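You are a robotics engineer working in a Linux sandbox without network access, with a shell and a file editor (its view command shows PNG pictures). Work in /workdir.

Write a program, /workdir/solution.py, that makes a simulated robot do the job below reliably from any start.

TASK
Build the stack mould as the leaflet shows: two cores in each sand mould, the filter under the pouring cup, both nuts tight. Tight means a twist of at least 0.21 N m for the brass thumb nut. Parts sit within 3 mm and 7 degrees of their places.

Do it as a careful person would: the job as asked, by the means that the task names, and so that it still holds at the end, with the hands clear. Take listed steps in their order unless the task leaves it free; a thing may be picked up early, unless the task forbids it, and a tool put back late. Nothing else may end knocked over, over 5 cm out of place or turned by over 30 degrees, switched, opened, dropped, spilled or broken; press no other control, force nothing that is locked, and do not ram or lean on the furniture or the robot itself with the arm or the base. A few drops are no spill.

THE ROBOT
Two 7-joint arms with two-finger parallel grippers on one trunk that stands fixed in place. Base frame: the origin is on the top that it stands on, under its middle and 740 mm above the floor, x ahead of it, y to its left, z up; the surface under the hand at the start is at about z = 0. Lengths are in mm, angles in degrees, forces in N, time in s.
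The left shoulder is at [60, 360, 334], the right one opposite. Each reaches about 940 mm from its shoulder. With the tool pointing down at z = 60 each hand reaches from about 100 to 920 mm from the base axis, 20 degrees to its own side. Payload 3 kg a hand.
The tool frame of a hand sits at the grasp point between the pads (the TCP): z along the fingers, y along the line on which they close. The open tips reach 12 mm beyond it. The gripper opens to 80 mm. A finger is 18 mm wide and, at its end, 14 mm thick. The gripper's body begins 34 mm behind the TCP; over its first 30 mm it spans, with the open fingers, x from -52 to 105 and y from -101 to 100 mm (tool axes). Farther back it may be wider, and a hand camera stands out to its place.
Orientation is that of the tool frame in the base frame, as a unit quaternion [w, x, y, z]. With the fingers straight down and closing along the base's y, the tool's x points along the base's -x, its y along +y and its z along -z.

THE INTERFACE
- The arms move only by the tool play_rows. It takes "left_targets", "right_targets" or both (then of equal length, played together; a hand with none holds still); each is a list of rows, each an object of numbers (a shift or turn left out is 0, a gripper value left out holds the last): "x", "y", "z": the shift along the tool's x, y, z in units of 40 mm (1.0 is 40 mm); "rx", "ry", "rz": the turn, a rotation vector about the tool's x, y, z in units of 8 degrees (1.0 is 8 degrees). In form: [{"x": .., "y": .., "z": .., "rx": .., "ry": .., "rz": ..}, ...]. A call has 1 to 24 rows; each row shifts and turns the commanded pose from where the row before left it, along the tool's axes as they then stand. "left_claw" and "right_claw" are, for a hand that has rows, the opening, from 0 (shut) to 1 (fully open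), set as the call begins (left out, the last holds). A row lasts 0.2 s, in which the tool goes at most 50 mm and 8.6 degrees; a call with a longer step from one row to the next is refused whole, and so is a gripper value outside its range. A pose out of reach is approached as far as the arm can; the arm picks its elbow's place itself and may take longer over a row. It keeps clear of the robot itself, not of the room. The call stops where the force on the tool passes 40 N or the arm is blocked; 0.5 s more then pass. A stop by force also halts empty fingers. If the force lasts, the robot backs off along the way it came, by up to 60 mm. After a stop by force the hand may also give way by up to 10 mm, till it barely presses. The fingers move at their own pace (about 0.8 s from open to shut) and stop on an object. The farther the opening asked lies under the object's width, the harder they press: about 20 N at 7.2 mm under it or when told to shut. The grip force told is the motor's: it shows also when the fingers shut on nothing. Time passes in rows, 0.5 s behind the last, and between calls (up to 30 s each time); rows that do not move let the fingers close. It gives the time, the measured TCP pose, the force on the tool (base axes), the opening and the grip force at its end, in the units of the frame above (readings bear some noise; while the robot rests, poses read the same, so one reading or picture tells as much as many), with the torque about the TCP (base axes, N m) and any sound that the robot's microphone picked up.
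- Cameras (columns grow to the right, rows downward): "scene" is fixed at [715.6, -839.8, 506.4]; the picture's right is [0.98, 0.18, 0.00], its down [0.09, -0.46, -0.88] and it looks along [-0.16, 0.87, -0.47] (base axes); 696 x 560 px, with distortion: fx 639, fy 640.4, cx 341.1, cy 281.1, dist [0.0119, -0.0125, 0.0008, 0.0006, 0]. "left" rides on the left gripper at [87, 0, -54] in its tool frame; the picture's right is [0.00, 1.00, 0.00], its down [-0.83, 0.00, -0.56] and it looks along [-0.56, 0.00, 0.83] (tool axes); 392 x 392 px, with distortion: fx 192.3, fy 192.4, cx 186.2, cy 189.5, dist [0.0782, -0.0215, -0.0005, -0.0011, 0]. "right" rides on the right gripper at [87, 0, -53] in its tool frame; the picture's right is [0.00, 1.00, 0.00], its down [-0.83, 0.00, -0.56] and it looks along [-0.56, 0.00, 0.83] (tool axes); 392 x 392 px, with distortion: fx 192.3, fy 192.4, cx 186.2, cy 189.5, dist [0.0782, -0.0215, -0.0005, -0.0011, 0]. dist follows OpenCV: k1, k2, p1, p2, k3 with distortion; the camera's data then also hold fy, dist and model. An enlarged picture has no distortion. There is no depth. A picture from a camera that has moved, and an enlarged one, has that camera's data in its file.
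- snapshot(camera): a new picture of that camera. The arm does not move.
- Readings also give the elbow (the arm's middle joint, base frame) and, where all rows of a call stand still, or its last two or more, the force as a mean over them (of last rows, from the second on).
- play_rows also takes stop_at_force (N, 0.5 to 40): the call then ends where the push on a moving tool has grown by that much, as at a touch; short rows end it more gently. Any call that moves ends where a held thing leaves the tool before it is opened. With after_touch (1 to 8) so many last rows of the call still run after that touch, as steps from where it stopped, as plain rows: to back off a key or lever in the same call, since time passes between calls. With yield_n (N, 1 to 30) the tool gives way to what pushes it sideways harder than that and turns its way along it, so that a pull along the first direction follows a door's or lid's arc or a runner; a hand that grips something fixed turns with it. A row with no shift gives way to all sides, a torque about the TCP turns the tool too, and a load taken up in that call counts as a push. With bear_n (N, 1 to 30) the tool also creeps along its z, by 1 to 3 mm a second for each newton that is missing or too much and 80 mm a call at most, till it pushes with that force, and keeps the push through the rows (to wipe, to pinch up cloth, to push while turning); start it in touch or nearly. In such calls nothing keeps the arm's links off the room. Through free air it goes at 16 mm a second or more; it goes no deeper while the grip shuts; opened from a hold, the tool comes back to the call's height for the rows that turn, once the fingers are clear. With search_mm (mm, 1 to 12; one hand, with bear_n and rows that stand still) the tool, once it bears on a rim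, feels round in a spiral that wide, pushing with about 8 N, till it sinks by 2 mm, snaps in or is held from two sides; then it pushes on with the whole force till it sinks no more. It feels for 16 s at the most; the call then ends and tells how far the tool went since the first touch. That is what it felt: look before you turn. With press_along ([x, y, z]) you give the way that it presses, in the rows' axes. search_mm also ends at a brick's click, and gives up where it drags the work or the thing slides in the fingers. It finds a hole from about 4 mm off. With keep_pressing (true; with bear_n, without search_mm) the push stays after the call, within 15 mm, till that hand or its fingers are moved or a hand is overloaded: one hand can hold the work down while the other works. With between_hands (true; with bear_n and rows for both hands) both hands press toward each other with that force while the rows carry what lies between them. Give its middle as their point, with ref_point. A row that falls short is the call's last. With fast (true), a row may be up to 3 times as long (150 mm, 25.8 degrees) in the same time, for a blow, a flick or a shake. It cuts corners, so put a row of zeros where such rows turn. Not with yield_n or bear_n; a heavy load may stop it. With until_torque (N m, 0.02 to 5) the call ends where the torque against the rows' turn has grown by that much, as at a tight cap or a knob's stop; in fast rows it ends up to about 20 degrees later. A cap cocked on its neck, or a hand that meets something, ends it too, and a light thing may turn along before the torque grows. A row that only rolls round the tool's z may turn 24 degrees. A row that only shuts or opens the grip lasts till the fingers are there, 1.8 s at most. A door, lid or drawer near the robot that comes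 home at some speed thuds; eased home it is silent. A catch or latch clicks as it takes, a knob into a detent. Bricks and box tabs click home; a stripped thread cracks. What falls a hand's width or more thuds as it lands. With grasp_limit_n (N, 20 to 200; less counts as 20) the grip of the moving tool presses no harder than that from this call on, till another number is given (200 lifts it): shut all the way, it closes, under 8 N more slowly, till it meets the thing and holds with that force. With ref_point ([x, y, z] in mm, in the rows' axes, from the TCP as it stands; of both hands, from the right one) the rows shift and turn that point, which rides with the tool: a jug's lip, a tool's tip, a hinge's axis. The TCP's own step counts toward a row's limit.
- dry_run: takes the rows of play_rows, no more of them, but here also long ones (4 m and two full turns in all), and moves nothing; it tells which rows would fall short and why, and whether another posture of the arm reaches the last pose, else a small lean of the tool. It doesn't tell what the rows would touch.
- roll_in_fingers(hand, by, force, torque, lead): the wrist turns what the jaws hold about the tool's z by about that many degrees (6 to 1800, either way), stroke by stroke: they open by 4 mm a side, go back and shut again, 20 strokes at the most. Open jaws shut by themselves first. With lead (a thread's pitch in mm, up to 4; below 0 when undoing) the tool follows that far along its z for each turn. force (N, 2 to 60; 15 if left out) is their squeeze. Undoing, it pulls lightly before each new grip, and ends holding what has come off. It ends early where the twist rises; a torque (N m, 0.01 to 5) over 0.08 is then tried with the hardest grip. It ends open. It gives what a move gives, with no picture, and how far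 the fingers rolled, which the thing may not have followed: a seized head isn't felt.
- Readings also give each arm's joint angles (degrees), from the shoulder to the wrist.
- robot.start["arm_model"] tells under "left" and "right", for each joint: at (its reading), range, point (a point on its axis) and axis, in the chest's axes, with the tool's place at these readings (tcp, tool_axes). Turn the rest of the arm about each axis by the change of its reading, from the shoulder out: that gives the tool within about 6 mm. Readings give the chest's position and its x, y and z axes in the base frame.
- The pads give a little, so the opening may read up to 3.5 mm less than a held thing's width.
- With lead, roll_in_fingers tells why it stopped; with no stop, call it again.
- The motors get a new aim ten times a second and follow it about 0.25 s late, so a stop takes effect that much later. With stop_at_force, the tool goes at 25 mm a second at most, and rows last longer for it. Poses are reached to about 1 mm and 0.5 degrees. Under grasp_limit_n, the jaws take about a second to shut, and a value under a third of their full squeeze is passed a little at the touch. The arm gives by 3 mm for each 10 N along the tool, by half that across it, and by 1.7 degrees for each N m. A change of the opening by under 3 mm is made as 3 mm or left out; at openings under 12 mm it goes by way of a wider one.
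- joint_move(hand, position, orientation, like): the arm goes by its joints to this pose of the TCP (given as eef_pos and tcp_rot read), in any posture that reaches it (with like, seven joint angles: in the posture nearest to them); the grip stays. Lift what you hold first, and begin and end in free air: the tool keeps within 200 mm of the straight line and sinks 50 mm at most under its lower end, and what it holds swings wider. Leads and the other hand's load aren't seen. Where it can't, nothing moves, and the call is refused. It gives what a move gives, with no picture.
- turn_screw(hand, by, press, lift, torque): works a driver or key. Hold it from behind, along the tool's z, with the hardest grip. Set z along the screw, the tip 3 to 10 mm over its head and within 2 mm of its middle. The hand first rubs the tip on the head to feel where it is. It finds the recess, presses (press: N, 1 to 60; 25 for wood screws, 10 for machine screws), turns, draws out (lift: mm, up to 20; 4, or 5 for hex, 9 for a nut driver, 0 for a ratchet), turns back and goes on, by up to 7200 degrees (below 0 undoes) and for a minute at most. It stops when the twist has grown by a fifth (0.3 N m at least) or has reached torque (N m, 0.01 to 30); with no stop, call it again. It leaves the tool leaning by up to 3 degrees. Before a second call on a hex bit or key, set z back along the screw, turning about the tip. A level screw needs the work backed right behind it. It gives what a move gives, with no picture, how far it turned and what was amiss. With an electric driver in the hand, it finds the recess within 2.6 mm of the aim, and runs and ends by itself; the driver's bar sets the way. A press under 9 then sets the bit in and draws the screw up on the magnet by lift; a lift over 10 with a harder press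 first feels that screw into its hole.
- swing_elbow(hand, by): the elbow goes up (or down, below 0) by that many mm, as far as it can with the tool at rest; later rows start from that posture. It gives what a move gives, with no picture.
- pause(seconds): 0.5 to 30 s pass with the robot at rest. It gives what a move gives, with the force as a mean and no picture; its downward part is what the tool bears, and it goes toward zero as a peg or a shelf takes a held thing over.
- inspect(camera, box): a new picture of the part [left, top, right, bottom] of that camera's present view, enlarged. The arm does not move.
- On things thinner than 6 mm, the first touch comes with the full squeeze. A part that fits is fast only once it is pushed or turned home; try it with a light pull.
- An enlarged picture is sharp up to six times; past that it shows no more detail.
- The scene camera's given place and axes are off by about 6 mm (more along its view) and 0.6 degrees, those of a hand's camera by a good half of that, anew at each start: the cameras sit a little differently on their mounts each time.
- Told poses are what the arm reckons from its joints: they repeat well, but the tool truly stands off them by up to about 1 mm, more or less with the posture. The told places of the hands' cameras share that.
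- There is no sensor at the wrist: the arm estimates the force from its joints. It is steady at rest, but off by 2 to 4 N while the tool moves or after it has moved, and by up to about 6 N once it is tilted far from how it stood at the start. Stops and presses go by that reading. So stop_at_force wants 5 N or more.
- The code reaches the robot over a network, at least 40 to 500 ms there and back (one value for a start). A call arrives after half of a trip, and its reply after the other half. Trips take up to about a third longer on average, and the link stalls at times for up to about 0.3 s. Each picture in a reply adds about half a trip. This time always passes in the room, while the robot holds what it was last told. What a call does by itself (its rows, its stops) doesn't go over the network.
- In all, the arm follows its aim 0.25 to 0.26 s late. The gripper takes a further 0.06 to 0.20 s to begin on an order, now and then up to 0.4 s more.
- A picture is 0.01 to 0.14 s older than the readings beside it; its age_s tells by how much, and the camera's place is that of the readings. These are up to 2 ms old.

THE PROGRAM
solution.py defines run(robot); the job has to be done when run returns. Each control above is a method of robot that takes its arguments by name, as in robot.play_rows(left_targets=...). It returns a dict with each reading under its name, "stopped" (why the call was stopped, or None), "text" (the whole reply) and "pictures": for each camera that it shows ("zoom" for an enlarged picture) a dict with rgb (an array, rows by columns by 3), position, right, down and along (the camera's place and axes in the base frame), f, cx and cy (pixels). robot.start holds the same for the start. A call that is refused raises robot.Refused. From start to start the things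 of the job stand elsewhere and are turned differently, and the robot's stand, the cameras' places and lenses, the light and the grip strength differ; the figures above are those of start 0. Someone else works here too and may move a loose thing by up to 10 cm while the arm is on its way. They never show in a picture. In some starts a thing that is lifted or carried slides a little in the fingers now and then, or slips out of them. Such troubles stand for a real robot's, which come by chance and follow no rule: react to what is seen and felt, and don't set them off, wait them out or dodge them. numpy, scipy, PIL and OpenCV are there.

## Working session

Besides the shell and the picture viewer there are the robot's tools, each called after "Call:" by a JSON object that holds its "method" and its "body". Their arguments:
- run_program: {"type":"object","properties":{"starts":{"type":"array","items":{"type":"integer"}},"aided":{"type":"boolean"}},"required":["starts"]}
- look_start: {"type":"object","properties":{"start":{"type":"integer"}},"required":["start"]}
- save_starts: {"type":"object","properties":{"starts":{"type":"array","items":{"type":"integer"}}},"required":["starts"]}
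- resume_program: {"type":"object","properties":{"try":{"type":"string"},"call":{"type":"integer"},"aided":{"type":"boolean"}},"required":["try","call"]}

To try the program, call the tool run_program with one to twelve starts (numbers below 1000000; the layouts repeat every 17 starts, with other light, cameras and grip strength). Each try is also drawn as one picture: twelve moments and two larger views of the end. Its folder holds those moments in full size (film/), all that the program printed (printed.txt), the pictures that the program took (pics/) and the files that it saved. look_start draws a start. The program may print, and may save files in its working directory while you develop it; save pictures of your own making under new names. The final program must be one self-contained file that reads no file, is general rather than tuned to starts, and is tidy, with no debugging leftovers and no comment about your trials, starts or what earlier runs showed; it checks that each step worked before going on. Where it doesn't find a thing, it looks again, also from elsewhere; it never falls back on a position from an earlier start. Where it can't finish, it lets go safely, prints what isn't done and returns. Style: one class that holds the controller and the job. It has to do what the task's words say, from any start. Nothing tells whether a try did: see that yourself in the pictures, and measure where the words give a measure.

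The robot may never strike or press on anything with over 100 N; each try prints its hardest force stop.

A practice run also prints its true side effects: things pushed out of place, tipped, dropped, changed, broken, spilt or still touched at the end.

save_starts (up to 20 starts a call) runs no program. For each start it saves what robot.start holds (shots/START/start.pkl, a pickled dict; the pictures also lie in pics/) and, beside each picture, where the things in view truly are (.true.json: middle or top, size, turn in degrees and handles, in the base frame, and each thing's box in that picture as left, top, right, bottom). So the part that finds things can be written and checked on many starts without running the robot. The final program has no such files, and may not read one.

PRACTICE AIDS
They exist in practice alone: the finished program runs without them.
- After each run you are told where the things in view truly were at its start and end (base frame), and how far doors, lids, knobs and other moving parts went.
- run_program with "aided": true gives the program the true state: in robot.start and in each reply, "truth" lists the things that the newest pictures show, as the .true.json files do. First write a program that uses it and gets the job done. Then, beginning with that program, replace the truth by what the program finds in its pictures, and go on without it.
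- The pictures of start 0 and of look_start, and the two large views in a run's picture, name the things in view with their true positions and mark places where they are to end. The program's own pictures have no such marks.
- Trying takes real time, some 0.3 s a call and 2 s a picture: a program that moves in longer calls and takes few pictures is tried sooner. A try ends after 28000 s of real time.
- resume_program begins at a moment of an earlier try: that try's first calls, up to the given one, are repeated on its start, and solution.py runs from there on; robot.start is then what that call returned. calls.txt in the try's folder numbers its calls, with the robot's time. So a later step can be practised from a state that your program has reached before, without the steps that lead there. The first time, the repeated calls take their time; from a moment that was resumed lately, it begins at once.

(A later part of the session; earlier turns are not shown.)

```bash
cd /workdir && for d in runs/035_* runs/037_*; do echo -n "${d##*_} "; grep -m1 "^     base" $d/printed.txt | tr -d '\n'; grep -m2 "holder v.* base" $d/printed.txt | tail -1 | cut -c18-150; done; cat src/d_survey.py
```

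```text
start68      base [474.3  46.2  97. ] yaw 79.3 lean 0.0 s0.53e [473.9  46.7  97.1] yaw 79.3 lean 0.0 s0.53 moved [-0.   -0.09 -0.04] sup [0.78 0.77] | true [474.0, 46.0, 97.0] -101.0 0
start69      base [413.1  74.3  97. ] yaw 125.7 lean 0.0 s0.43e [414.2  74.3  97.1] yaw 125.6 lean 0.0 s0.43 moved [-0.13  0.24 -0.09] sup [0.59 0.68] | true [414.0, 74.0, 97.0] 126.0 0
start71      base [451.4  47.9  97. ] yaw 162.3 lean 0.0 s0.57e [450.5  49.7  97.2] yaw 162.3 lean 0.0 s0.57 moved [-0.05  0.1   0.19] sup [0.76 0.73] | true [451.0, 49.0, 97.0] 162.0 0
start72      base [536.7  87.9  97. ] yaw 29.7 lean 0.0 s0.57e [537.7  88.   97.2] yaw 29.7 lean 0.0 s0.57 moved [-0.06  0.06 -0.23] sup [0.74 0.73] | true [537.0, 88.0, 97.0] -150.0 0
start73      base [485.2  45.7  97. ] yaw 142.3 lean 0.0 s0.57e [485.9  46.1  96.8] yaw 142.4 lean 0.0 s0.57 moved [ 0.18  0.08 -0.24] sup [0.69 0.66] | true [486.0, 46.0, 97.0] 142.0 0
start74      base [501.5  25.1  97. ] yaw 93.3 lean 0.0 s0.53e [501.3  24.5  97.2] yaw 93.4 lean 0.0 s0.53 moved [-0.14  0.12  0.06] sup [0.7  0.71] | true [502.0, 25.0, 97.0] 93.0 0
start75      base [451.5  65.8  97. ] yaw 167.9 lean 0.0 s0.53e [453.5  66.4  97.2] yaw 168.1 lean 0.0 s0.53 moved [ 0.12 -0.25  0.18] sup [0.63 0.62] | true [453.0, 66.0, 97.0] -12.0 0
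start76      base [430.   52.2  97. ] yaw 173.9 lean 0.0 s0.50e [429.7  52.5  96.6] yaw 173.8 lean 0.0 s0.50 moved [-0.3  -0.02  0.15] sup [0.59 0.66] | true [430.0, 53.0, 97.0] 174.0 0
start77      base [461.4 123.3  97. ] yaw 156.7 lean 0.0 s0.56e [463.3 124.2  97.2] yaw 156.4 lean 0.0 s0.56 moved [ 0.1  -0.04 -0.03] sup [0.8  0.78] | true [463.0, 124.0, 97.0] 157.0 0
start80      base [404.9 121.2  97. ] yaw -2.7 lean 0.0 s0.60e [404.3 122.5  97. ] yaw -2.2 lean 0.0 s0.60 moved [0.16 0.01 0.05] sup [0.78 0.75] | true [405.0, 122.0, 97.0] -2.0 0
start81      base [527.5 126.8  97. ] yaw 149.3 lean 0.0 s0.50e [528.  126.6  96.7] yaw 149.1 lean 0.0 s0.50 moved [ 0.04 -0.03  0.22] sup [0.72 0.81] | true [528.0, 126.0, 97.0] -31.0 0
start82      base [505.1  21.9  97. ] yaw 109.0 lean 0.0 s0.64e [506.   22.1  96.6] yaw 108.9 lean 0.0 s0.64 moved [-0.06  0.01 -0.02] sup [0.77 0.81] | true [506.0, 23.0, 97.0] -71.0 0
start102      base [474.   46.1  97. ] yaw 79.3 lean 0.0 s0.47e [473.5  47.   96.9] yaw 79.5 lean 0.0 s0.47 moved [ 0.    0.07 -0.07] sup [0.75 0.73] | true [474.0, 46.0, 97.0] -101.0 0
start103      base [413.1  73.2  97. ] yaw 125.6 lean 0.0 s0.44e [414.1  74.   96.8] yaw 125.5 lean 0.0 s0.44 moved [-0.04 -0.1   0.19] sup [0.78 0.79] | true [414.0, 74.0, 97.0] 126.0 0
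start104      base [446.5  91.6  97. ] yaw 108.3 lean 0.0 s0.65e [447.   91.5  97.4] yaw 108.3 lean 0.0 s0.65 moved [-0.06  0.09  0.13] sup [0.73 0.72] | true [447.0, 91.0, 97.0] 108.0 0
start106      base [537.2  87.6  97. ] yaw 29.6 lean 0.0 s0.48e [536.9  88.2  97.1] yaw 29.6 lean 0.0 s0.48 moved [-0.11 -0.13 -0.01] sup [0.79 0.75] | true [537.0, 88.0, 97.0] -150.0 0
start108      base [501.8  24.9  97. ] yaw 93.4 lean 0.0 s0.67e [501.3  24.9  97.6] yaw 93.3 lean 0.0 s0.67 moved [-0.01  0.06  0.07] sup [0.7  0.74] | true [502.0, 25.0, 97.0] 93.0 0
start110      base [427.4  48.9  97. ] yaw 174.1 lean 0.0 s0.47e [425.8  50.9  98.9] yaw 176.5 lean 0.0 s0.47 moved [-0.9  -0.23  0.43] sup [0.53 0.47] | true [430.0, 53.0, 97.0] 174.0 0
start111      base [462.4 123.8  97. ] yaw 156.6 lean 0.0 s0.38e [463.  124.3  97. ] yaw 156.4 lean 0.0 s0.38 moved [0.14 0.05 0.14] sup [0.76 0.72] | true [463.0, 124.0, 97.0] 157.0 0
start112      base [434.3  93.7  97. ] yaw 90.6 lean 0.0 s0.33e [435.6  94.5  97.3] yaw 90.4 lean 0.0 s0.33 moved [-0.26 -0.01  0.01] sup [0.62 0.7 ] | true [436.0, 94.0, 97.0] -89.0 0
start113      base [499.4 204.6  97. ] yaw 176.3 lean 0.0 s0.64e [498.5 204.   97.3] yaw 176.1 lean 0.0 s0.64 moved [ 0.06 -0.11 -0.11] sup [0.75 0.7 ] | true [499.0, 204.0, 97.0] 176.0 0
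start115      base [526.9 126.8  97. ] yaw 149.2 lean 0.0 s0.60e [528.  126.2  96.3] yaw 149.0 lean 0.0 s0.60 moved [ 0.1   0.04 -0.25] sup [0.71 0.76] | true [528.0, 126.0, 97.0] -31.0 0
start117      base [534.7  46.8  97. ] yaw 12.4 lean 0.0 s0.66e [534.4  47.2  97.2] yaw 12.3 lean 0.0 s0.66 moved [-0.02 -0.09  0.07] sup [0.81 0.75] | true [534.0, 48.0, 97.0] -168.0 0
start118      base [525.4  56.2  97. ] yaw 1.3 lean 0.0 s0.54e [524.7  57.   97.4] yaw 1.4 lean 0.0 s0.54 moved [ 0.04  0.15 -0.15] sup [0.75 0.69] | true [525.0, 57.0, 97.0] -178.0 0

# Colours as (log red/green, log blue/green), once the table has been brought to its own entry.
COLOURS = {'table': (-0.22, -0.03), 'board': (0.08, -0.07), 'grey': (-0.02, 0.03), 'white': (9, 9),
           'mould': (0.08, -0.31), 'cover': (0.35, -0.15), 'plate': (-0.17, 0.3), 'nut': (0.23, -0.78), 'cup': (0.6, -0.58)}
LABEL, COVERED = {name: k + 1 for k, name in enumerate(COLOURS)}, 10
LOOKS = {'base': ('grey',), 'mould': ('mould',), 'cover': ('cover',), 'plate': ('plate',), 'core': ('white', 'grey'),
         'filter': ('white', 'grey'), 'collar': ('white', 'grey'), 'nut': ('nut', 'mould'), 'cup': ('cup', 'cover', 'nut', 'mould')}
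MAP_CORNER, MAP_SIZE = np.array([0, -700]), (1100, 1500)
LEAFLET_TOP, BIN_RIM, BIN_TOP, PILE_TOP, BOARD_LENGTH = 280, 77, 105, 40, 440


def tint(image):
    """Two colour ratios and the brightness of each pixel, as logarithms."""
    r, g, b = cv2.split(np.log(cv2.GaussianBlur(image, (0, 0), 1) + 8))
    return np.dstack([r - g, b - g, g])


def colour_cast(views):
    """How far a camera's colours are off, judged by the green table."""
    pixels = np.vstack([tint(v.image)[::4, ::4, :2].reshape(-1, 2) for v in views])
    return np.median(pixels[(pixels[:, 0] < -0.13) & (pixels[:, 0] + pixels[:, 1] < -0.14)], axis=0) - COLOURS['table']


def label(view, cast):
    """The nearest of COLOURS for each pixel, or 0 on the gripper; greys that outshine the ground count as white."""
    t = tint(view.image)
    labels = 1 + np.argmin([(t[..., 0] - cast[0] - a) ** 2 + (t[..., 1] - cast[1] - b) ** 2 for a, b in COLOURS.values()], axis=0)
    board, grey = labels == LABEL['board'], labels == LABEL['grey']
    if board.any():
        labels[board & (t[..., 0] < np.median(t[board, 0]) - 0.04)] = LABEL['grey']
    ground = np.r_[t[labels == LABEL['table'], 2], t[board, 2] + 0.45, np.median(t[..., 2])]
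    labels[(grey | board) & (t[..., 2] > np.median(ground) + 0.15)] = LABEL['white']
    return np.uint8(labels) * (1 - silhouette(view.gripper, view))


def silhouette(thing, view):
    """The pixels that a thing covers in a view."""
    mask = np.zeros(view.image.shape[:2], np.uint8)
    for hull in thing.solid.hulls:
        pixels, depth = project(view, carry(thing.pose, hull))
        if (depth > 5).sum() > 2:
            cv2.fillConvexPoly(mask, np.int32(16 * cv2.convexHull(np.float32(pixels[depth > 5]))), 1, shift=4)
    return mask


def cut_out(view, thing, size=80):
    """A small square view round a thing, whose image tells which pixels have that thing's colours."""
    pixel, depth = project(view, middle(thing))
    scale = size * depth / view.f / (2.6 * thing.solid.extent + 20)
    warp = np.c_[scale * np.eye(2), size / 2 - scale * pixel]
    labels = cv2.warpAffine(view.labels, warp, (size, size), flags=cv2.INTER_NEAREST)
    mask = ndimage.binary_fill_holes(np.isin(labels, [LABEL[name] for name in LOOKS[thing.kind]]))
    return Record(**{**vars(view), 'f': view.f * scale, 'centre': (view.centre - pixel) * scale + size / 2,
                     'image': np.float32(np.where(labels > 0, mask, 0.5))})


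def likeness(thing, cut, play=0):
    """How well a thing's colours fill its silhouette and end there, and the best shift of up to play pixels."""
    inside = silhouette(thing, cut)
    round_it = cv2.dilate(inside, disc(3)) - inside
    template = np.float32(inside / max(inside.sum(), 1) - round_it / max(round_it.sum(), 1))
    _, score, _, where = cv2.minMaxLoc(cv2.matchTemplate(np.pad(cut.image, play), template, cv2.TM_CCORR))
    return score, np.array(where) - play


def showing(thing, views):
    """Those of the views that have a thing in the picture, the fullest first."""
    def share(view):
        pixels, depth = project(view, corners(thing))
        return np.mean((np.abs(pixels - len(view.image) / 2) < len(view.image) / 2).all(axis=1) & (depth > 30))

    return sorted((view for view in views if share(view) > (0.2 if thing.kind in LONG else 0.6)), key=share, reverse=True)


def axis_turns():
    """Turns that point the z axis all round, about 20 degrees apart; the first leaves it upright."""
    return [turn(np.radians(tip) * np.array([np.cos(a), np.sin(a), 0])) for tip in range(0, 181, 18)
            for a in np.linspace(0, 2 * np.pi, max(1, round(18 * np.sin(np.radians(tip)))), endpoint=False)]


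def recognise(kind, place, views, level, others):
    """The best pose for a round part near a place, as a thing with its score: first by colour, then by edges.

    It is taken to stand on the level, on either end; without one, it is tried at all angles and at any height.
    """
    def centred(axes):
        return part(kind, frame(place, axes) @ frame((0, 0, -HEIGHT[kind] / 2)))

    def matched(axes):
        guess, weights = centred(axes), np.array([1e-4, 1e-4, 0.01 if loose else 100])
        matrix, vector = np.diag(weights), weights * (place + [0, 0, 0 if loose else level - underside(guess)])
        for cut in cuts:
            score, shift = likeness(guess, cut, 12)
            camera = camera_of(cut)
            ray = unit(camera[:3, :3] @ [*(project(cut, place)[0] + shift - cut.centre), cut.f])
            across = max(score, 0) ** 2 * (np.eye(3) - np.outer(ray, ray))
            matrix, vector, guess.score = matrix + across, vector + across @ camera[:3, 3], guess.score + score
        guess.pose[:3, 3] += np.linalg.solve(matrix, vector) - place
        return guess

    loose, cuts = level is None, [cut_out(view, centred(np.eye(3))) for view in views]
    turns = [axes for axes in axis_turns() if (kind not in SYMMETRIC or axes[2, 2] > -0.01) and (loose or abs(axes[2, 2]) > 0.99)]
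    guesses = sorted(map(matched, turns), key=lambda g: -g.score)[:5]
    for guess in guesses:
        support = fit(guess, views, (12, 12, 12, 3, 3, 3) if loose else (0, 0, 0, 3, 3, 0.2), 2.5, others)
        guess.score = (np.mean(support) + np.mean([likeness(guess, cut)[0] for cut in cuts])) / 2 - 0.05 * loose
    return max(guesses, key=lambda g: g.score)


def from_above(views, z, known=()):
    """Lays the views' labels on the level z, as a map of 1 mm cells; where a known thing shows, it is COVERED."""
    out = np.zeros(MAP_SIZE, np.uint8)
    for view in views:
        labels = view.labels.copy()
        labels[cv2.dilate(sum((silhouette(thing, view) for thing in known), 0 * labels), disc(2)) > 0] = COVERED
        cells = np.array([[0, 1, MAP_CORNER[0]], [1, 0, MAP_CORNER[1]], [0, 0, z], [0, 0, 1]])
        lens = np.array([[view.f, 0, view.centre[0]], [0, view.f, view.centre[1]], [0, 0, 1]])
        cv2.warpPerspective(labels, lens @ inv(camera_of(view))[:3] @ cells, MAP_SIZE[::-1], out,
                            cv2.INTER_NEAREST | cv2.WARP_INVERSE_MAP, cv2.BORDER_TRANSPARENT)
    return out


def disc(radius):
    return cv2.getStructuringElement(cv2.MORPH_ELLIPSE, (2 * radius + 1,) * 2)


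def opened(mask, radius):
    return cv2.morphologyEx(np.uint8(mask), cv2.MORPH_OPEN, disc(radius)) > 0


def rectangles(mask, length, width):
    """Poses on the level 0 at which a rectangle of this size fills a map's mask and little lies round it."""
    coarse = cv2.resize(np.float32(mask), None, fx=0.2, fy=0.2, interpolation=cv2.INTER_AREA)
    x, y = 5 * np.mgrid[-29:30, -29:30]
    yaws, scores = np.arange(0, 180, 5), []
    for a in np.radians(yaws):
        beyond = np.maximum(np.abs(x * np.cos(a) + y * np.sin(a)) - length / 2, np.abs(y * np.cos(a) - x * np.sin(a)) - width / 2)
        inside, round_it = beyond < -1, (beyond > 3) & (beyond < 18)
        scores.append(cv2.filter2D(coarse, -1, np.float32(inside / inside.sum() - round_it / round_it.sum())))
    best = np.max(scores, axis=0)
    peaks = np.argwhere((best == ndimage.maximum_filter(best, 9)) & (best > 0.4))
    return [frame((*(MAP_CORNER + 5 * p + 2), 0)) @ spin(yaws[np.argmax([s[tuple(p)] for s in scores])]) for p in peaks]


def spots(mask, ground, smallest, largest):
    """Middles of the patches of a map's mask that have about the right area and lie on the ground."""
    count, patches, stats, middles = cv2.connectedComponentsWithStats(np.uint8(mask))
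    for k in range(1, count):
        left, top, w, h, area = stats[k]
        if smallest < area < largest and max(w, h) < 2.2 * np.sqrt(largest):
            window = np.s_[max(top - 12, 0):top + h + 12, max(left - 12, 0):left + w + 12]
            if ground[window][patches[window] != k].mean() > 0.35:
                yield MAP_CORNER + middles[k][::-1]


def past_table(stations):
    """Map of how far each cell lies past the table's far edge, which is the longest edge of all that is green."""
    green = opened(np.any([from_above(views, 0) == LABEL['table'] for views in stations], axis=0), 5)
    patches = ndimage.label(cv2.dilate(np.uint8(green), np.ones((61, 61))))[0]
    green &= patches == np.bincount(patches[green]).argmax()
    outline = cv2.approxPolyDP(cv2.convexHull(np.int32(np.argwhere(green))), 4, True)[:, 0]
    outward = (np.roll(outline, -1, axis=0) - outline) @ [[0, -1], [1, 0]]
    edge = np.argmax(norm(outward, axis=1) * (unit(outward)[:, 0] > 0.3))
    return (np.moveaxis(np.indices(MAP_SIZE), 0, 2) - outline[edge]) @ unit(outward[edge])


def draw_heights(heights, things):
    """Raises a map of heights to the tops of things."""
    hulls = [carry(thing.pose, hull) for thing in things for hull in thing.solid.hulls]
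    tops = np.zeros_like(heights)
    for hull in sorted(hulls, key=lambda h: h[:, 2].max()):
        outline = cv2.convexHull(np.float32(hull[:, :2] - MAP_CORNER))[:, 0, ::-1]
        cv2.fillConvexPoly(tops, np.int32(16 * outline), hull[:, 2].max(), shift=4)
    return np.maximum(heights, tops)


def height_at(heights, points):
    cells = np.clip(np.int32(np.asarray(points)[..., :2] - MAP_CORNER + 0.5), 0, np.array(MAP_SIZE) - 1)
    return heights[cells[..., 0], cells[..., 1]]


def footprint(things):
    return draw_heights(np.zeros(MAP_SIZE, np.float32), things) > 0


def bounding_box(mask):
    """The smallest rectangle round a map's mask, as a mask."""
    outline = cv2.boxPoints(cv2.minAreaRect(cv2.findNonZero(np.uint8(mask))))
    return cv2.fillConvexPoly(np.zeros(MAP_SIZE, np.uint8), np.int32(16 * outline), 1, shift=4) > 0


def bench_heights(stations, past, long_parts):
    """Map of the height of all that is no part: the boards under the long parts, the bin, the shirts and the leaflet."""
    maps = [from_above(views, 0, long_parts) for views in stations]
    has = {name: np.any([m == k for m in maps], axis=0) for name, k in LABEL.items()}
    heights = np.zeros(MAP_SIZE, np.float32)
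    brown = opened(np.any([from_above(views, BOARD_TOP) == LABEL['board'] for views in stations], axis=0) & (past < 0), 4)
    under = footprint([t for t in long_parts if t.kind != 'base'])
    patches = ndimage.label(cv2.dilate(np.uint8(brown | under), disc(3)))[0]
    for k in np.unique(patches[under]):
        board = brown & (patches == k)
        if board.sum() > 10000 and max(cv2.minAreaRect(cv2.findNonZero(np.uint8(board)))[1]) < BOARD_LENGTH:
            heights[bounding_box(board)] = BOARD_TOP
    other = np.any([(m > 0) & (m != COVERED) for m in maps], axis=0) & ~opened(has['table'], 2) & (heights == 0) & ~under & (past < 0)
    patches, count = ndimage.label(opened(other, 32))
    for patch in (patches == k + 1 for k in range(count)):
        patch |= (cv2.dilate(np.uint8(patch), disc(14)) > 0) & bounding_box(patch) & other
        if (has['nut'] | has['cup'])[patch].mean() < 0.1:
            behind_foot = np.cumsum(patch[::-1], axis=0)[::-1][patch]
            heights[patch] = np.minimum(60 + 2.1 * behind_foot, LEAFLET_TOP)
        else:
            whole = cv2.fillConvexPoly(np.uint8(patch), cv2.convexHull(cv2.findNonZero(np.uint8(patch))), 1)
            top = PILE_TOP if has['nut'][patch].mean() > 0.75 else BIN_TOP
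            heights = np.maximum(heights, whole * np.minimum(BIN_RIM + 0.6 * cv2.distanceTransform(whole, cv2.DIST_L2, 3), top))
    return draw_heights(heights, [part('stands', t.pose) for t in long_parts if t.kind == 'plate' and t.pose[2, 3] > BOARD_TOP + 5])


def along_sight(views, place, level, z):
    """The point at height z that the views from one station show where a place on a level would be."""
    eye = camera_of(views[0])[:3, 3]
    return eye + (np.r_[place[:2], level] - eye) * (eye[2] - z) / (eye[2] - level)


def long_sightings(kinds, views, zone, known):
    """What looks like a long part of these kinds in the views from one station, as things with rough poses."""
    seen = from_above(views, 20, known)
    for kind in kinds:
        foot, top = {'base': (0, 15), 'mould': (10, 30), 'cover': (10, 28), 'plate': (20, 26)}[kind]
        for pose in rectangles((seen == LABEL[LOOKS[kind][0]]) & zone, *2 * SHAPES[kind].boxes[0, [1, 3]]):
            yield part(kind, frame((*along_sight(views, pose[:, 3], 20, top)[:2], foot), pose[:3, :3]))


def round_sightings(views, zone, known, floor):
    """What looks like a round part on a floor in the views from one station, as (the kinds it may be, its middle)."""
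    seen = from_above(views, floor + 10, [t for t in known if floor == BOARD_TOP or t.kind not in LONG])
    has = {name: (seen == k) & zone for name, k in LABEL.items()}
    ground, neutral = has['table'] | has['board'] | (seen == COVERED) | (floor > BOARD_TOP), has['grey'] | has['white']
    white = cv2.morphologyEx(np.uint8(has['white']), cv2.MORPH_CLOSE, disc(4))
    for kinds, mask, smallest, largest in ((('cup',), opened(has['cup'], 1), 700, 5000), (('nut',), opened(has['nut'], 2), 200, 1200),
                                           (SYMMETRIC, opened(white, 4), 90, 1200), (SYMMETRIC, opened(neutral, 5), 150, 1400)):
        for place in spots(mask, ground, smallest, largest):
            yield kinds, along_sight(views, place, floor + 10, floor - 3 + 0.55 * HEIGHT[kinds[0]])


def vacant(thing, others):
    """Whether a thing does not stand in the place of one of the others."""
    points = carry(thing.pose, [(x, 0, HEIGHT[thing.kind] / 2) for x in ((-60, 0, 60) if thing.kind in LONG else (0,))])
    return all(distance(t.solid, carry(inv(t.pose), points)).min() > 4
               and (t.kind in LONG or norm(middle(thing) - middle(t)) > 0.6 * t.solid.extent) for t in others)


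def sure(thing):
    """Whether a far view is enough to go by for a thing."""
    if thing.kind in LONG:
        return thing.score > 0.55
    return lean(thing.pose) < 0.1 and thing.score > (0.56 if thing.kind in SYMMETRIC else 0.45)


def find_long_parts(stations, zone, known):
    """The loose long parts, besides the known things, that the views from several stations bear out."""
    guesses = [thing for views in stations for thing in long_sightings(LONG[1:], views, zone, known)]
    for thing in guesses:
        seen = showing(thing, sum(stations, []))
        fit(thing, seen, (0, 0, 5, 8, 8, 0), 9)
        thing.score = np.mean(sorted(fit(thing, seen, (6, 6, 3, 4, 4, 4.2), 4))[-2:] or 0)
    found = []
    for thing in sorted(guesses, key=lambda t: -t.score):
        if thing.score > 0.2 and vacant(thing, known + found):
            found.append(thing)
    return found


def locate(thing, views, others):
    """The best pose for a long part near its rough one; unless that fits well, it is tried propped up on something."""
    tries = []
    for rise, tip, roll in ((0, 0, 0), (10, 0, 0), (-10, 0, 0), (24, 0, 0), (12, 9, 0), (12, -9, 0), (10, 0, 25), (10, 0, -25)):
        tries.append(part(thing.kind, raised(thing.pose, rise) @ pitch(tip) @ rolled(roll)))
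        fit(tries[-1], views, (4, 3, 10, 10, 10, 4), 13, others)
        tries[-1].score = np.mean(fit(tries[-1], views, (5, 5, 3, 3, 3, 3), 4, others))
        if tries[-1].score > 0.62:
            break
    return max(tries, key=lambda t: t.score)


def identify(kinds, place, views, ground, others=(), enough=0.62):
    """The likeliest round part of these kinds near a place; tipped poses are tried unless a standing one scores enough."""
    levels = {0, BOARD_TOP} if place[2] < 60 else set()
    if height_at(ground, place) > BOARD_TOP or not levels:
        levels.add(height_at(ground, place))
    standing = [recognise(kind, place, views, level, others) for kind in kinds for level in levels]
    for thing in standing:
        ring = middle(thing) + [(5, 0, 0), (-5, 0, 0), (0, 5, 0), (0, -5, 0)]
        thing.score -= min(abs(height_at(ground, ring) - underside(thing)).min(), 10) / 40
    best = max(standing, key=lambda t: t.score)
    if best.score > enough:
        return best
    return max([best] + [recognise(kind, place, views, None, others) for kind in kinds], key=lambda t: t.score)


def find_round_parts(stations, zone, floor, ground, known):
    """The round parts on a floor, besides the known things, that the views from several stations bear out."""
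    found, tried = [], []
    for kinds, place in [guess for views in stations for guess in round_sightings(views, zone, known, floor)]:
        guess = part(kinds[0], frame(place - (0, 0, HEIGHT[kinds[0]] / 2)))
        if not vacant(guess, known + found) or any(norm(place - p) < 4 for p in tried):
            continue
        tried.append(place)
        seen = [view for views in stations for view in showing(guess, views)[:1]]
        if seen:
            thing = identify(kinds, place, sorted(seen, key=lambda v: norm(camera_of(v)[:3, 3] - place))[:3], ground)
            if thing.score > 0.36 and vacant(thing, known + found):
                found.append(thing)
    return found
```

```bash
cd /workdir && grep -n "STEP\|SCREW\|Trying\|SURVEY" runs/037_start113/printed.txt | cut -c1-120 | head -60
```

```text
100:  SURVEY missing [] t 282.0
101:STEP 1 mould 0 call 167 t 282 real 556
133:STEP 2 core -37 call 195 t 329 real 632
168:STEP 2 core -37 call 223 t 377 real 730
193:STEP 3 core 37 call 244 t 410 real 798
218:STEP 4 mould 0 call 265 t 446 real 863
278:Trying again: the mould is not in the fingers
307:  SURVEY missing ['mould'] t 571.6
308:STEP 4 mould 0 call 351 t 572 real 1169
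318:STEP 4 mould 0 call 365 t 617 real 1218
373:Trying again: stopped in row 6 (left hand): the force on the tool passed its limit at 44 N (the readings are from af
441:  SURVEY missing [] t 869.3
442:STEP 4 mould 0 call 513 t 869 real 1665
509:STEP 4 mould 0 call 572 t 979 real 1896
525:Trying again: the mould is not in the fingers
562:  SURVEY missing ['mould'] t 1071.3
563:STEP 4 mould 0 call 633 t 1071 real 2042
571:STEP 4 mould 0 call 645 t 1084 real 2059
631:STEP 4 mould 0 call 698 t 1182 real 2226
698:STEP 4 mould 0 call 761 t 1306 real 2452
770:STEP 4 mould 0 call 825 t 1424 real 2706
783:STEP 4 mould 0 call 844 t 1452 real 2735
843:STEP 4 mould 0 call 897 t 1551 real 2935
859:Trying again: the mould is not in the fingers
887:  SURVEY missing ['mould'] t 1608.2
888:STEP 4 mould 0 call 945 t 1608 real 3042
901:STEP 4 mould 0 call 962 t 1660 real 3089
```

```bash
cd /workdir && sed -n 218,375p runs/037_start113/printed.txt | sed -e 's/ q\[[^]]*\] sag[-0-9]*//' -e 's/^ *//' | cut -c1-190
```

```text
STEP 4 mould 0 call 265 t 446 real 863
#267 t454 r n29 [ 399.3 -468.7  330.5] e[-0.7  1.3  0.5] r0.4 F[ 0. -0.  0.] M[0.18 0.15 0.03] w28.1 g0.1  
PLAN 0.2s mould [462.8 -51.7  21.6] yaw 0.1 lean 0.2 s0.80 left final True w58 c4.4 [454.7 -50.   37.1] tw 91 tilt -0 roll -12 -> [490.  206.8  71.6] tw 61 tilt 0 roll -12
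#269 t457 l n10 [490.  206.3 273.8] e[-0.  -0.5 -0.2] r0.2 F[-1.  0.  1.] M[-0.07 -0.13  0.1 ] w67.7 g0.1  
holder v87 base [499.1 203.4  93.3] yaw 176.3 lean 0.0 s0.64 moved [ 1.18 -1.02 -0.8 ] sup [0.68] | true [499.0, 204.0, 97.0] 176.0 0
#271 t459 l n4 [490.4 207.2 223.8] e[0.4 0.9 0. ] r0.1 F[-0. -1.  1.] M[ 0.1  -0.14  0.01] w67.7 g0.1  
holder v88 base [499.4 203.5  92.7] yaw 176.4 lean 0.0 s0.64 moved [ 0.3   0.1  -0.62] sup [0.58 0.52] | true [499.0, 204.0, 97.0] 176.0 0
#273 t463 l n10 [454.3 -50.2 109.8] e[-0.4 -0.2 -0.6] r0.3 F[ 0.  0. -0.] M[-0.02  0.    0.07] w67.7 g0.1  
confirm v89 True mould [464.8 -53.   24.2] yaw 0.1 lean 0.5 s0.80 moved [ 2.  -1.2  2.7] sup [0.78] | true [465.0, -52.0, 24.0] 180.0 0
#275 t466 l n9 [457.3 -51.4  67.3] e[ 0.5 -0.1 -0.8] r0.1 F[-0. -0.  2.] M[0.01 0.11 0.13] w67.7 g0.1  
confirm v90 True mould [464.8 -52.8  24.2] yaw 0.1 lean 0.6 s0.80 moved [ 0.   0.2 -0. ] sup [0.75 0.75] | true [465.0, -52.0, 24.0] 180.0 0
#277 t468 l n3 [457.2 -51.4  56.6] e[ 0.4 -0.2 -0.1] r0.3 F[ 0. -0.  1.] M[ 0.07 -0.11  0.11] w67.7 g0.1  
#278 t470 l n6 [456.7 -50.9  40.5] e[-0.1  0.3  0.8] r0.3 F[ 1. -1.  2.] M[0.14 0.09 0.12] w67.7 g0.1  
#279 t472 l n1 [456.5 -50.7  40.2] e[-0.2  0.2 -0.3] r0.0 F[ 1. -1.  2.] M[ 0.19 -0.08  0.09] w57.8 g23.1  
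#280 t473 l n3 [456.2 -50.8  55.8] e[-0.3 -0.1 -0.4] r0.2 F[-0.  1. -4.] M[-0.09  0.13  0.05] w57.8 g23.2  
#281 t476 l n11 [490.9 205.7 242.7] e[-0.2 -0.2  1. ] r0.3 F[ 1.  1. -4.] M[-0.14  0.1  -0.03] w57.8 g22.6  
held v91 turn 0.4 shift [-0.17 -0.55 -0.29] sup [0.7] mould [499.4 202.8 227.1] yaw -3.4 lean 0.5 s0.00 | true [499.0, 203.0, 227.0] 177.0 1
#283 t478 l n4 [491.3 206.2 228.1] e[ 0.3 -0.1  0.8] r0.1 F[-0.  0. -2.] M[-0.06 -0.06  0.16] w57.8 g23.1  
#284 t479 l n1 [490.5 206.5 222.5] e[-0.5  0.2 -0.3] r0.1 F[ 0.  0. -4.] M[-0.06  0.06  0.07] w57.8 g23.1  
#285 t481 l n6 [490.8 205.8 212.2] e[-0.2 -0.5 -0.1] r0.1 F[ 1.  1. -3.] M[0.09 0.26 0.13] w57.8 g23.0  
held v92 turn 0.1 shift [0.03 0.   0.01] sup [0.74] mould [499.1 203.  196.5] yaw -3.5 lean 0.2 s0.00 | true [499.0, 204.0, 196.0] 176.0 0
ledge 149 r0 True h141.8
#287 t483 l n2 [490.9 206.  196.7] e[-0.1 -0.3  0.4] r0.2 F[-0. -0. -1.] M[-0.04  0.06  0.13] w57.8 g23.0  
#288 t485 l n7 [491.  206.8 186.1] e[-0.   0.5  0.3] r0.3 F[ 1.  1. -3.] M[-0.09  0.17  0.08] w57.4 g22.8  
held v93 turn 2.3 shift [0.19 0.   0.48] sup [0.72] mould [499.2 203.8 170. ] yaw -4.3 lean 2.2 s0.00 | true [499.0, 204.0, 170.0] 176.0 3
#290 t487 l n3 [490.8 206.6 187. ] e[ 0.2  0.2 -0.3] r0.2 F[ 0.  0. -4.] M[-0.01  0.   -0.01] w57.4 g22.6  
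#291 t489 l n3 [490.4 206.  196.1] e[-0.2 -0.4 -0.4] r0.2 F[ 0.  1. -5.] M[-0.17  0.    0.04] w57.4 g23.0  
ledge 122.5 r0 False h125.6
#292 t490 l n1 [490.9 207.2 196.7] e[0.3 0.8 0.2] r0.2 F[-0.  0. -4.] M[-0.07  0.05 -0.02] w57.4 g22.1  
#293 t495 l n24 [490.7 206.3 190.3] e[-0.2  0.9  0.3] r0.2 F[ 0.  3. -4.] M[0.13 0.15 0.03] w57.4 g22.3  
#294 t497 l n3 [490.6 206.4 186.6] e[0.  0.  0.6] r0.2 F[ 0.  4. -2.] M[0.18 0.02 0.09] w57.4 g22.7  
held v94 turn 1.3 shift [0.15 0.   0.33] sup [0.71] mould [499.3 203.4 170.5] yaw -3.7 lean 1.3 s0.00 | true [499.0, 204.0, 170.0] 176.0 2
ledge 122.5 r1 True h115.8
#296 t502 l n13 [490.4 206.1  83.6] e[ 0.1 -0.3 -0.5] r0.3 F[ 0.  2. -3.] M[0.02 0.09 0.09] w57.4 g22.3  
#297 t504 l n6 [490.4 206.1  76.6] e[ 0.1 -0.3  3. ] r0.4 F[-0.  1. -4.] M[0.14 0.06 0.1 ] w57.4 g21.8 stopped in row 6 (left hand): TOUCH 
held v95 turn 0.4 shift [0.18 0.   0.38] sup [0.74] mould [499.4 203.1  60.3] yaw -3.9 lean 0.3 s0.00 | true [499.0, 204.0, 60.0] 176.0 1
#299 t506 l n3 [490.4 206.3  78.3] e[ 0.  -0.2  0.2] r0.2 F[ 2.  3. -5.] M[ 0.16 -0.07 -0.14] w57.4 g22.2  
#300 t507 l n2 [490.6 206.7  85.2] e[0.2 0.2 0.8] r0.3 F[ 0.  2. -4.] M[ 0.13  0.15 -0.2 ] w57.4 g22.8  
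ledge 10.0 r0 False h14.3
#301 t508 l n1 [490.2 206.3  84.5] e[-0.2 -0.2  0.1] r0.1 F[ 1.  2. -3.] M[ 0.08  0.17 -0.17] w57.4 g22.2  
#302 t514 l n24 [489.4 206.1  78.1] e[-1.3  0.6  0.2] r0.3 F[-2.  8. -2.] M[ 0.15 -0.08 -0.06] w57.4 g22.4  
#303 t516 l n3 [490.4 206.6  76.4] e[0.  0.1 2.5] r0.2 F[ 0.  0. -2.] M[ 0.24 -0.08 -0.06] w57.4 g21.7 stopped in row 3 (left hand): TOUCH 
held v96 turn 0.0 shift [0.04 0.   0.12] sup [0.74] mould [499.4 203.6  60.1] yaw -3.5 lean 0.1 s0.00 | true [499.0, 204.0, 60.0] 176.0 2
#305 t518 l n3 [490.2 206.4  76.5] e[-0.2 -0.1 -1.4] r0.3 F[ 1.  4. -4.] M[ 0.26 -0.2  -0.27] w57.4 g22.4  
#306 t519 l n3 [489.9 206.1  83.6] e[-0.5 -0.4 -0.9] r0.2 F[ 0.  5. -6.] M[ 0.21 -0.07 -0.25] w57.4 g22.2  
ledge 10.0 r1 False h12.6
#307 t520 l n1 [490.4 206.1  84.7] e[ 0.  -0.4  0.2] r0.3 F[ 1.  3. -4.] M[ 0.14  0.   -0.15] w57.4 g22.7  
#308 t524 l n24 [490.9 206.2  81.2] e[0.  1.1 3.2] r0.5 F[-0.  4. -3.] M[-0.06  0.12 -0.04] w57.4 g21.6 stopped in row 15 (left hand): TOUCH 
held v97 turn 1.8 shift [0.48 0.   0.57] sup [0.7] mould [499.4 203.1  64.2] yaw -3.6 lean 2.0 s0.00 | true [499.0, 204.0, 64.0] 176.0 3
#310 t526 l n3 [490.8 206.2  81.2] e[ 0.5 -0.4 -1.2] r0.2 F[-0.  6. -2.] M[-0.03  0.1   0.03] w57.1 g22.6  
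#311 t527 l n1 [490.8 206.5  84.4] e[ 0.5 -0.1 -0.4] r0.3 F[ 0.  4. -6.] M[ 0.16  0.05 -0.19] w57.1 g22.2  
ledge 10.0 r1.5 False h13.1
#312 t528 l n1 [490.5 206.4  84.9] e[ 0.2 -0.2  0.1] r0.3 F[ 2.  4. -6.] M[ 0.12  0.16 -0.05] w57.1 g22.0  
#313 t530 l n24 [490.8 206.5  83.3] e[-0.1  1.8  5. ] r0.2 F[-0.  4. -3.] M[0.08 0.15 0.06] w57.1 g21.4 stopped in row 5 (left hand): TOUCH 
held v98 turn 1.1 shift [0.26 0.   0.44] sup [0.71] mould [499.7 203.3  66.2] yaw -3.8 lean 0.9 s0.00 | true [499.0, 204.0, 66.0] 176.0 2
#315 t532 l n3 [490.6 206.3  84. ] e[ 0.4 -0.3 -0.7] r0.2 F[-0.  4. -5.] M[ 0.11  0.04 -0.15] w57.1 g22.1  
#316 t532 l n1 [490.7 206.3  85.2] e[ 0.5 -0.3  0.1] r0.2 F[-1.  5. -4.] M[ 0.25 -0.03 -0.22] w57.1 g21.9  
ledge 10.0 r2 False h13.6
#317 t534 l n3 [490.7 206.4  86.4] e[ 0.5 -0.2 -0.3] r0.2 F[ 0.  5. -4.] M[ 0.11 -0.03 -0.35] w57.1 g21.7  
!play: the mould is not in the fingers
Trying again: the mould is not in the fingers
#320 t544 l n1 [491.  210.  201.5] e[-0.1 -0.4 -0.1] r0.4 F[ 1. -1.  2.] M[0.13 0.21 0.03] w68.0 g0.1  
#321 t547 l n9 [490.8 207.7 242.1] e[-0.2 -2.3  0.6] r0.1 F[-1.  0. -0.] M[-0.1  -0.07 -0.03] w68.0 g0.0  
#322 t549 l n10 [439.1 369.8 440.8] e[-0.3 -0.8  0. ] r0.2 F[ 0. -2. -1.] M[ 0.15  0.   -0.1 ] w79.9 g0.0  
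#329 t555 l n8 [648.9 330.9 440.5] e[-0.5  0.3 -0.3] r0.3 F[-0.  1.  1.] M[-0.18 -0.21  0.08] w79.9 g0.1  
#336 t561 l n11 [398.5 469.9 330.3] e[-1.5 -0.1  0.3] r0.3 F[ 0. -0.  1.] M[ 0.07 -0.04  0.04] w79.9 g0.0  
#337 t564 r n12 [ 250.1 -188.6  440.2] e[-0.7  0.9 -0.4] r0.5 F[-1.  0.  0.] M[0.09 0.04 0.05] w79.9 g0.2  
#344 t570 r n11 [ 560.8 -130.1  438.7] e[ 0.  -0.6 -1.9] r0.4 F[-1.  1.  1.] M[0.04 0.01 0.17] w79.9 g0.1  
#345 t572 r n2 [ 561.2 -129.3  441.1] e[0.4 0.2 0.5] r0.2 F[-2.  0.  0.] M[ 0.05 -0.17  0.09] w79.9 g0.0  
base [499.3 204.6  92.7] yaw 176.5 lean 0.0 s0.64
mould [499.  205.2  26.6] yaw -3.7 lean 0.0 s0.00
core [461.5 207.5  38.3] yaw -3.7 lean 0.0 s0.00
core [536.1 202.9  38.5] yaw -3.7 lean 0.0 s0.00
plate [465.1 509.1  23.8] yaw 0.2 lean 0.8 s0.96
mould [ 463.4 -139.8   20.8] yaw 0.0 lean 0.3 s0.80
cover [465.6 422.1  21.6] yaw -0.1 lean 6.0 s0.79
mould [ 434.9 -279.4   20.1] yaw 82.5 lean 6.1 s0.77
cup [663.9 361.2  35.9] yaw -0.0 lean 0.0 s0.51
nut [642.5 549.6  17.3] yaw -0.0 lean 0.0 s0.56
nut [648.8 466.4  17.3] yaw 0.0 lean 0.0 s0.50
filter [594.6 319.5  18.8] yaw 0.0 lean 0.0 s0.64
core [627.5  22.1   5.9] yaw 2.9 lean 89.6 s0.72
collar [485.5 568.3   6.4] yaw 0.0 lean 0.0 s0.73
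collar [632.3 422.7  16.4] yaw 0.0 lean 0.0 s0.74
core [ 506.9 -201.5   20. ] yaw -0.8 lean 1.7 s0.62
core [ 560.6 -235.5   22. ] yaw -0.0 lean 0.0 s0.63
core [ 636.4 -271.9   22. ] yaw 0.0 lean 0.0 s0.64
core [ 646.2 -220.    22. ] yaw 0.0 lean 0.0 s0.62
core [ 683.4 -218.8   22. ] yaw 0.0 lean 0.0 s0.66
SURVEY missing ['mould'] t 571.6
STEP 4 mould 0 call 351 t 572 real 1169
#353 t601 r n13 [ 399.3 -469.3  329.1] e[-0.7  0.7 -0.9] r0.4 F[-1.  1.  1.] M[ 0.    0.03 -0.02] w79.9 g0.1  
#357 t606 l n13 [484.2 133.3 179.5] e[ 1.3 -0.   0.9] r0.2 F[-0. -0.  0.] M[0.   0.09 0.05] w79.9 g0.1  
#358 t607 l n3 [484.1 133.8 164.1] e[1.2 0.5 0.7] r0.2 F[0. 0. 1.] M[0.01 0.06 0.24] w79.9 g0.0  
#360 t610 l n9 [612.7 305.3 194.2] e[-1.1  0.5 -0.4] r0.3 F[ 1.  0. -0.] M[-0.1   0.12  0.1 ] w79.9 g0.1  
#361 t612 l n6 [614.4 305.  126.7] e[0.6 0.2 0.9] r0.3 F[ 1. -0.  0.] M[-0.13  0.08 -0.02] w79.9 g0.0  
#363 t616 l n10 [479.1 265.7 189. ] e[0.4 0.4 0.2] r0.4 F[-0.  0. -0.] M[-0.02 -0.07  0.07] w79.9 g0.0  
#364 t617 l n3 [478.8 265.9 163.4] e[ 0.1  0.6 -0. ] r0.5 F[-1. -0.  2.] M[ 0.04 -0.18  0.13] w79.9 g0.0  
study v126 True mould [498.6 205.1  55.5] yaw -3.6 lean 0.2 s0.00 -> mould [499.3 204.2  59.2] yaw -3.6 lean 0.7 s0.64 | true [499.0, 204.0, 59.0] 176.0 0
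seated v126 False mould [499.3 204.2  59.2] yaw -3.6 lean 0.7 s0.64 off [ 0.  -0.2  4.5] sup [0.61 0.64 0.66] | true [499.0, 204.0, 59.0] 176.0 0
STEP 4 mould 0 call 365 t 617 real 1218
PLAN 0.1s mould [499.3 204.2  59.2] yaw -3.6 lean 0.7 s0.64 left final True w58 c10.6 [491.2 202.8  74.7] tw 62 tilt -0 roll 13 -> [491.2 203.3  70.2] tw 61 tilt 0 roll 12
#367 t620 l n6 [491.  203.  274.5] e[-0.2 -0.3  0.5] r0.1 F[-0.  0.  0.] M[-0.11 -0.11 -0.06] w68.0 g0.0  
holder v127 base [499.5 203.9  92.8] yaw 176.2 lean 0.0 s0.64 moved [ 0.22 -0.74  0.17] sup [0.68] | true [499.0, 204.0, 97.0] 176.0 0
#369 t622 l n4 [491.1 203.3 224.3] e[ 0.1  0.3 -0.2] r0.0 F[-1. -0.  2.] M[ 0.01 -0.18  0.14] w68.0 g0.0  
holder v128 base [499.6 204.   92.4] yaw 176.1 lean 0.0 s0.64 moved [ 0.09  0.12 -0.46] sup [0.65 0.67] | true [499.0, 204.0, 97.0] 176.0 0
#371 t625 l n5 [491.  202.7 173.5] e[-0.2 -0.1 -0.6] r0.2 F[0. 1. 2.] M[-0.1  -0.11  0.19] w68.0 g0.0  
#372 t626 l n3 [490.8 203.1 148.8] e[-0.4  0.3 -0.2] r0.4 F[-1.  0.  2.] M[ 0.08 -0.28  0.13] w68.0 g0.0  
confirm v129 True mould [499.7 204.   58.3] yaw -3.6 lean 0.7 s0.64 moved [ 0.4 -0.3 -0.9] sup [0.73] | true [499.0, 204.0, 59.0] 176.0 0
#374 t630 l n10 [491.2 203.  102.3] e[-0.2  0.3 -0.7] r0.3 F[ 1. -1.  1.] M[ 0.04 -0.03  0.2 ] w68.0 g0.0  
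confirm v130 True mould [499.7 203.9  58.4] yaw -3.6 lean 0.6 s0.64 moved [-0.  -0.1  0.1] sup [0.72 0.62] | true [499.0, 204.0, 59.0] 176.0 0
#376 t632 l n3 [491.5 202.8  91.5] e[0.  0.2 0.1] r0.3 F[-0.  0.  0.] M[ 0.03 -0.12  0.11] w68.0 g0.0  
#377 t634 l n6 [491.5 202.6  74. ] e[ 0.  -0.   0.2] r0.3 F[-0.  0.  1.] M[ 0.04 -0.16  0.13] w68.0 g0.1  
#378 t635 l n1 [491.5 203.   74. ] e[0.  0.4 0. ] r0.3 F[ 0. -0. -0.] M[ 0.02 -0.17  0.07] w57.8 g22.6  
#379 t636 l n3 [491.2 202.8  90.2] e[-0.3 -0.2  0.2] r0.1 F[-1.  0. -4.] M[-0.06 -0.1  -0.08] w57.8 g23.5  
#380 t640 l n11 [491.6 202.9 241.4] e[0.1 0.2 0.4] r0.2 F[-1. -0. -5.] M[ 0.06 -0.16 -0.03] w57.8 g23.3  
held v131 turn 0.5 shift [ 0.43  0.07 -0.52] sup [0.72] mould [499.3 204.1 226.3] yaw -4.1 lean 0.6 s0.00 | true [499.0, 205.0, 226.0] 176.0 1
#382 t642 l n4 [492.2 202.8 226.3] e[ 0.4  0.1 -0.1] r0.2 F[-0. -1. -4.] M[ 0.16 -0.15  0.13] w57.8 g22.3  
#383 t643 l n1 [492.1 202.8 220.9] e[ 0.3  0.1 -1. ] r0.2 F[-1.  1. -2.] M[-0.02 -0.21  0.1 ] w57.8 g23.2  
#384 t645 l n6 [491.5 202.4 211.8] e[-0.3 -0.3  0.4] r0.2 F[ 1.  0. -2.] M[-0.06  0.01  0.03] w57.8 g23.0  
held v132 turn 0.0 shift [ 0.02  0.   -0.02] sup [0.73] mould [499.3 203.7 196.8] yaw -3.6 lean 0.1 s0.00 | true [499.0, 204.0, 197.0] 176.0 0
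ledge 149 r0 True h142.4
#386 t647 l n3 [491.6 202.8 195.3] e[-0.2  0.1 -0.1] r0.4 F[-0. -0. -4.] M[0.05 0.01 0.11] w57.8 g22.2  
#387 t649 l n6 [491.4 203.  185.2] e[-0.4  0.3  0.3] r0.5 F[-1.  1. -4.] M[-0.21 -0.17  0.14] w57.8 g23.2  
held v133 turn 0.1 shift [-0.01  0.    0.05] sup [0.73] mould [499.3 204.4 170.2] yaw -4.0 lean 0.3 s0.00 | true [499.0, 205.0, 170.0] 176.0 1
ledge 122.5 r0 True h115.8
#389 t654 l n13 [490.9 202.1  82.8] e[-0.9 -0.6 -0.1] r0.4 F[ 0.  2. -2.] M[-0.16  0.01  0.15] w57.8 g21.9  
#390 t657 l n6 [491.5 202.1  74.4] e[-0.3 -0.6  2. ] r0.3 F[ 0.  0. -3.] M[0.02 0.14 0.17] w57.8 g22.8 stopped in row 6 (left hand): TOUCH 
held v134 turn 0.2 shift [0. 0. 0.] sup [0.72] mould [499.4 203.3  59.4] yaw -3.8 lean 0.3 s0.00 | true [499.0, 204.0, 59.0] 176.0 0
ledge 10.0 r0 True h5.0
#392 t659 l n6 [491.4 202.1  74.4] e[-0.4 -0.6  7.5] r0.2 F[ 0.  0. -2.] M[0.04 0.16 0.15] w57.8 g22.7 stopped in row 3 (left hand): TOUCH 
#393 t660 l n3 [491.7 203.1  75.4] e[-0.1  0.4 -0.5] r0.4 F[-0.  1. -3.] M[-0.03 -0.06  0.04] w57.8 g22.7  
#395 t670 l n40 [491.6 201.9 235.1] e[-0.2 -0.8  0.7] r0.4 F[ 0.  1. -5.] M[-0.14 -0.05 -0.12] w57.8 g22.7  
insert False
#396 t671 l n3 [491.2 202.4 240.1] e[-0.6 -0.3 -0.3] r0.3 F[ 1.  1. -2.] M[-0.18  0.07 -0.06] w57.8 g22.5  
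held v135 turn 0.3 shift [0.02 0.02 0.06] sup [0.72] mould [499.  203.6 225. ] yaw -3.8 lean 0.2 s0.00 | true [499.0, 204.0, 225.0] 176.0 0
#398 t673 l n4 [491.3 202.7 226.4] e[-0.5 -0.  -0. ] r0.3 F[-1.  1. -2.] M[-0.05 -0.23  0.08] w57.8 g23.3  
#399 t674 l n1 [491.4 202.8 222.1] e[-0.4  0.1  0.2] r0.2 F[ 0.  1. -3.] M[-0.1  -0.01  0.09] w57.8 g22.6  
#400 t676 l n6 [491.9 203.  211. ] e[ 0.1  0.3 -0.4] r0.2 F[ 0.  1. -2.] M[-0.11 -0.09  0.05] w57.8 g22.8  
held v136 turn 0.1 shift [0.01 0.   0.03] sup [0.72] mould [499.8 204.2 195.9] yaw -4.1 lean 0.1 s0.00 | true [500.0, 204.0, 196.0] 176.0 1
ledge 149 r0 True h141.5
#402 t678 l n2 [491.7 203.1 195.4] e[-0.1  0.4 -0.1] r0.3 F[-0.  0. -2.] M[-0.08 -0.13  0.17] w57.8 g23.0  
#403 t680 l n6 [491.3 203.1 184.8] e[-0.5  0.4 -0.2] r0.3 F[ 0.  1. -3.] M[-0.14 -0.05  0.04] w57.8 g22.9  
held v137 turn 0.1 shift [0.   0.   0.04] sup [0.73] mould [499.2 204.4 169.7] yaw -4.1 lean 0.0 s0.00 | true [499.0, 205.0, 170.0] 176.0 1
ledge 122.5 r0 True h115.3
#405 t686 l n13 [491.8 202.6  82.6] e[ 0.1 -0.1 -0.4] r0.3 F[ 1. -1. -2.] M[-0.01  0.11  0.04] w57.8 g22.9  
#406 t688 l n6 [492.1 203.1  74.7] e[0.4 0.4 2.2] r0.2 F[-1.  0. -2.] M[-0.2  -0.28 -0.05] w57.8 g22.3 stopped in row 6 (left hand): TOUCH 
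held v138 turn 0.0 shift [0.04 0.   0.03] sup [0.72] mould [500.  204.4  59.6] yaw -3.7 lean 0.1 s0.00 | true [500.0, 205.0, 59.0] 176.0 1
ledge 10.0 r0 True h5.2
#408 t690 l n6 [492.2 203.2  74.7] e[0.4 0.5 7.7] r0.2 F[-0.  0. -1.] M[-0.19 -0.16  0.01] w57.8 g22.5 stopped in row 3 (left hand): TOUCH 
#409 t692 l n3 [491.3 202.6  76.3] e[-0.5 -0.1  0.1] r0.3 F[-0. -1. -3.] M[ 0.02 -0.19 -0.05] w57.8 g22.6  
#411 t701 l n40 [492.  202.2 235.2] e[ 0.2 -0.5  0.7] r0.3 F[ 0.  0. -4.] M[-0.04  0.   -0.11] w57.8 g22.7  
insert False
#412 t703 l n6 [492.4 201.9 239.9] e[ 0.7 -0.7  0.6] r0.3 F[-1.  0. -4.] M[ 0.03 -0.14 -0.19] w57.8 g22.2  
!play: stopped in row 6 (left hand): the force on the tool passed its limit at 44 N (the readings are from after the stop); the commanded pose is now the measured one
Trying again: stopped in row 6 (left hand): the force on the tool passed its limit at 44 N (the readings are from after the stop); the commanded pose is now the measured one
#414 t706 l n1 [492.7 201.7 195.6] e[0.  0.  0.1] r0.1 F[ 0. -0. -4.] M[-0.02  0.    0.11] w58.1 g23.1  
#415 t709 l n9 [491.7 201.7 235.4] e[-1.   0.  -0.2] r0.0 F[ 0. -0. -3.] M[ 0.11 -0.07 -0.12] w58.1 g22.6  
```

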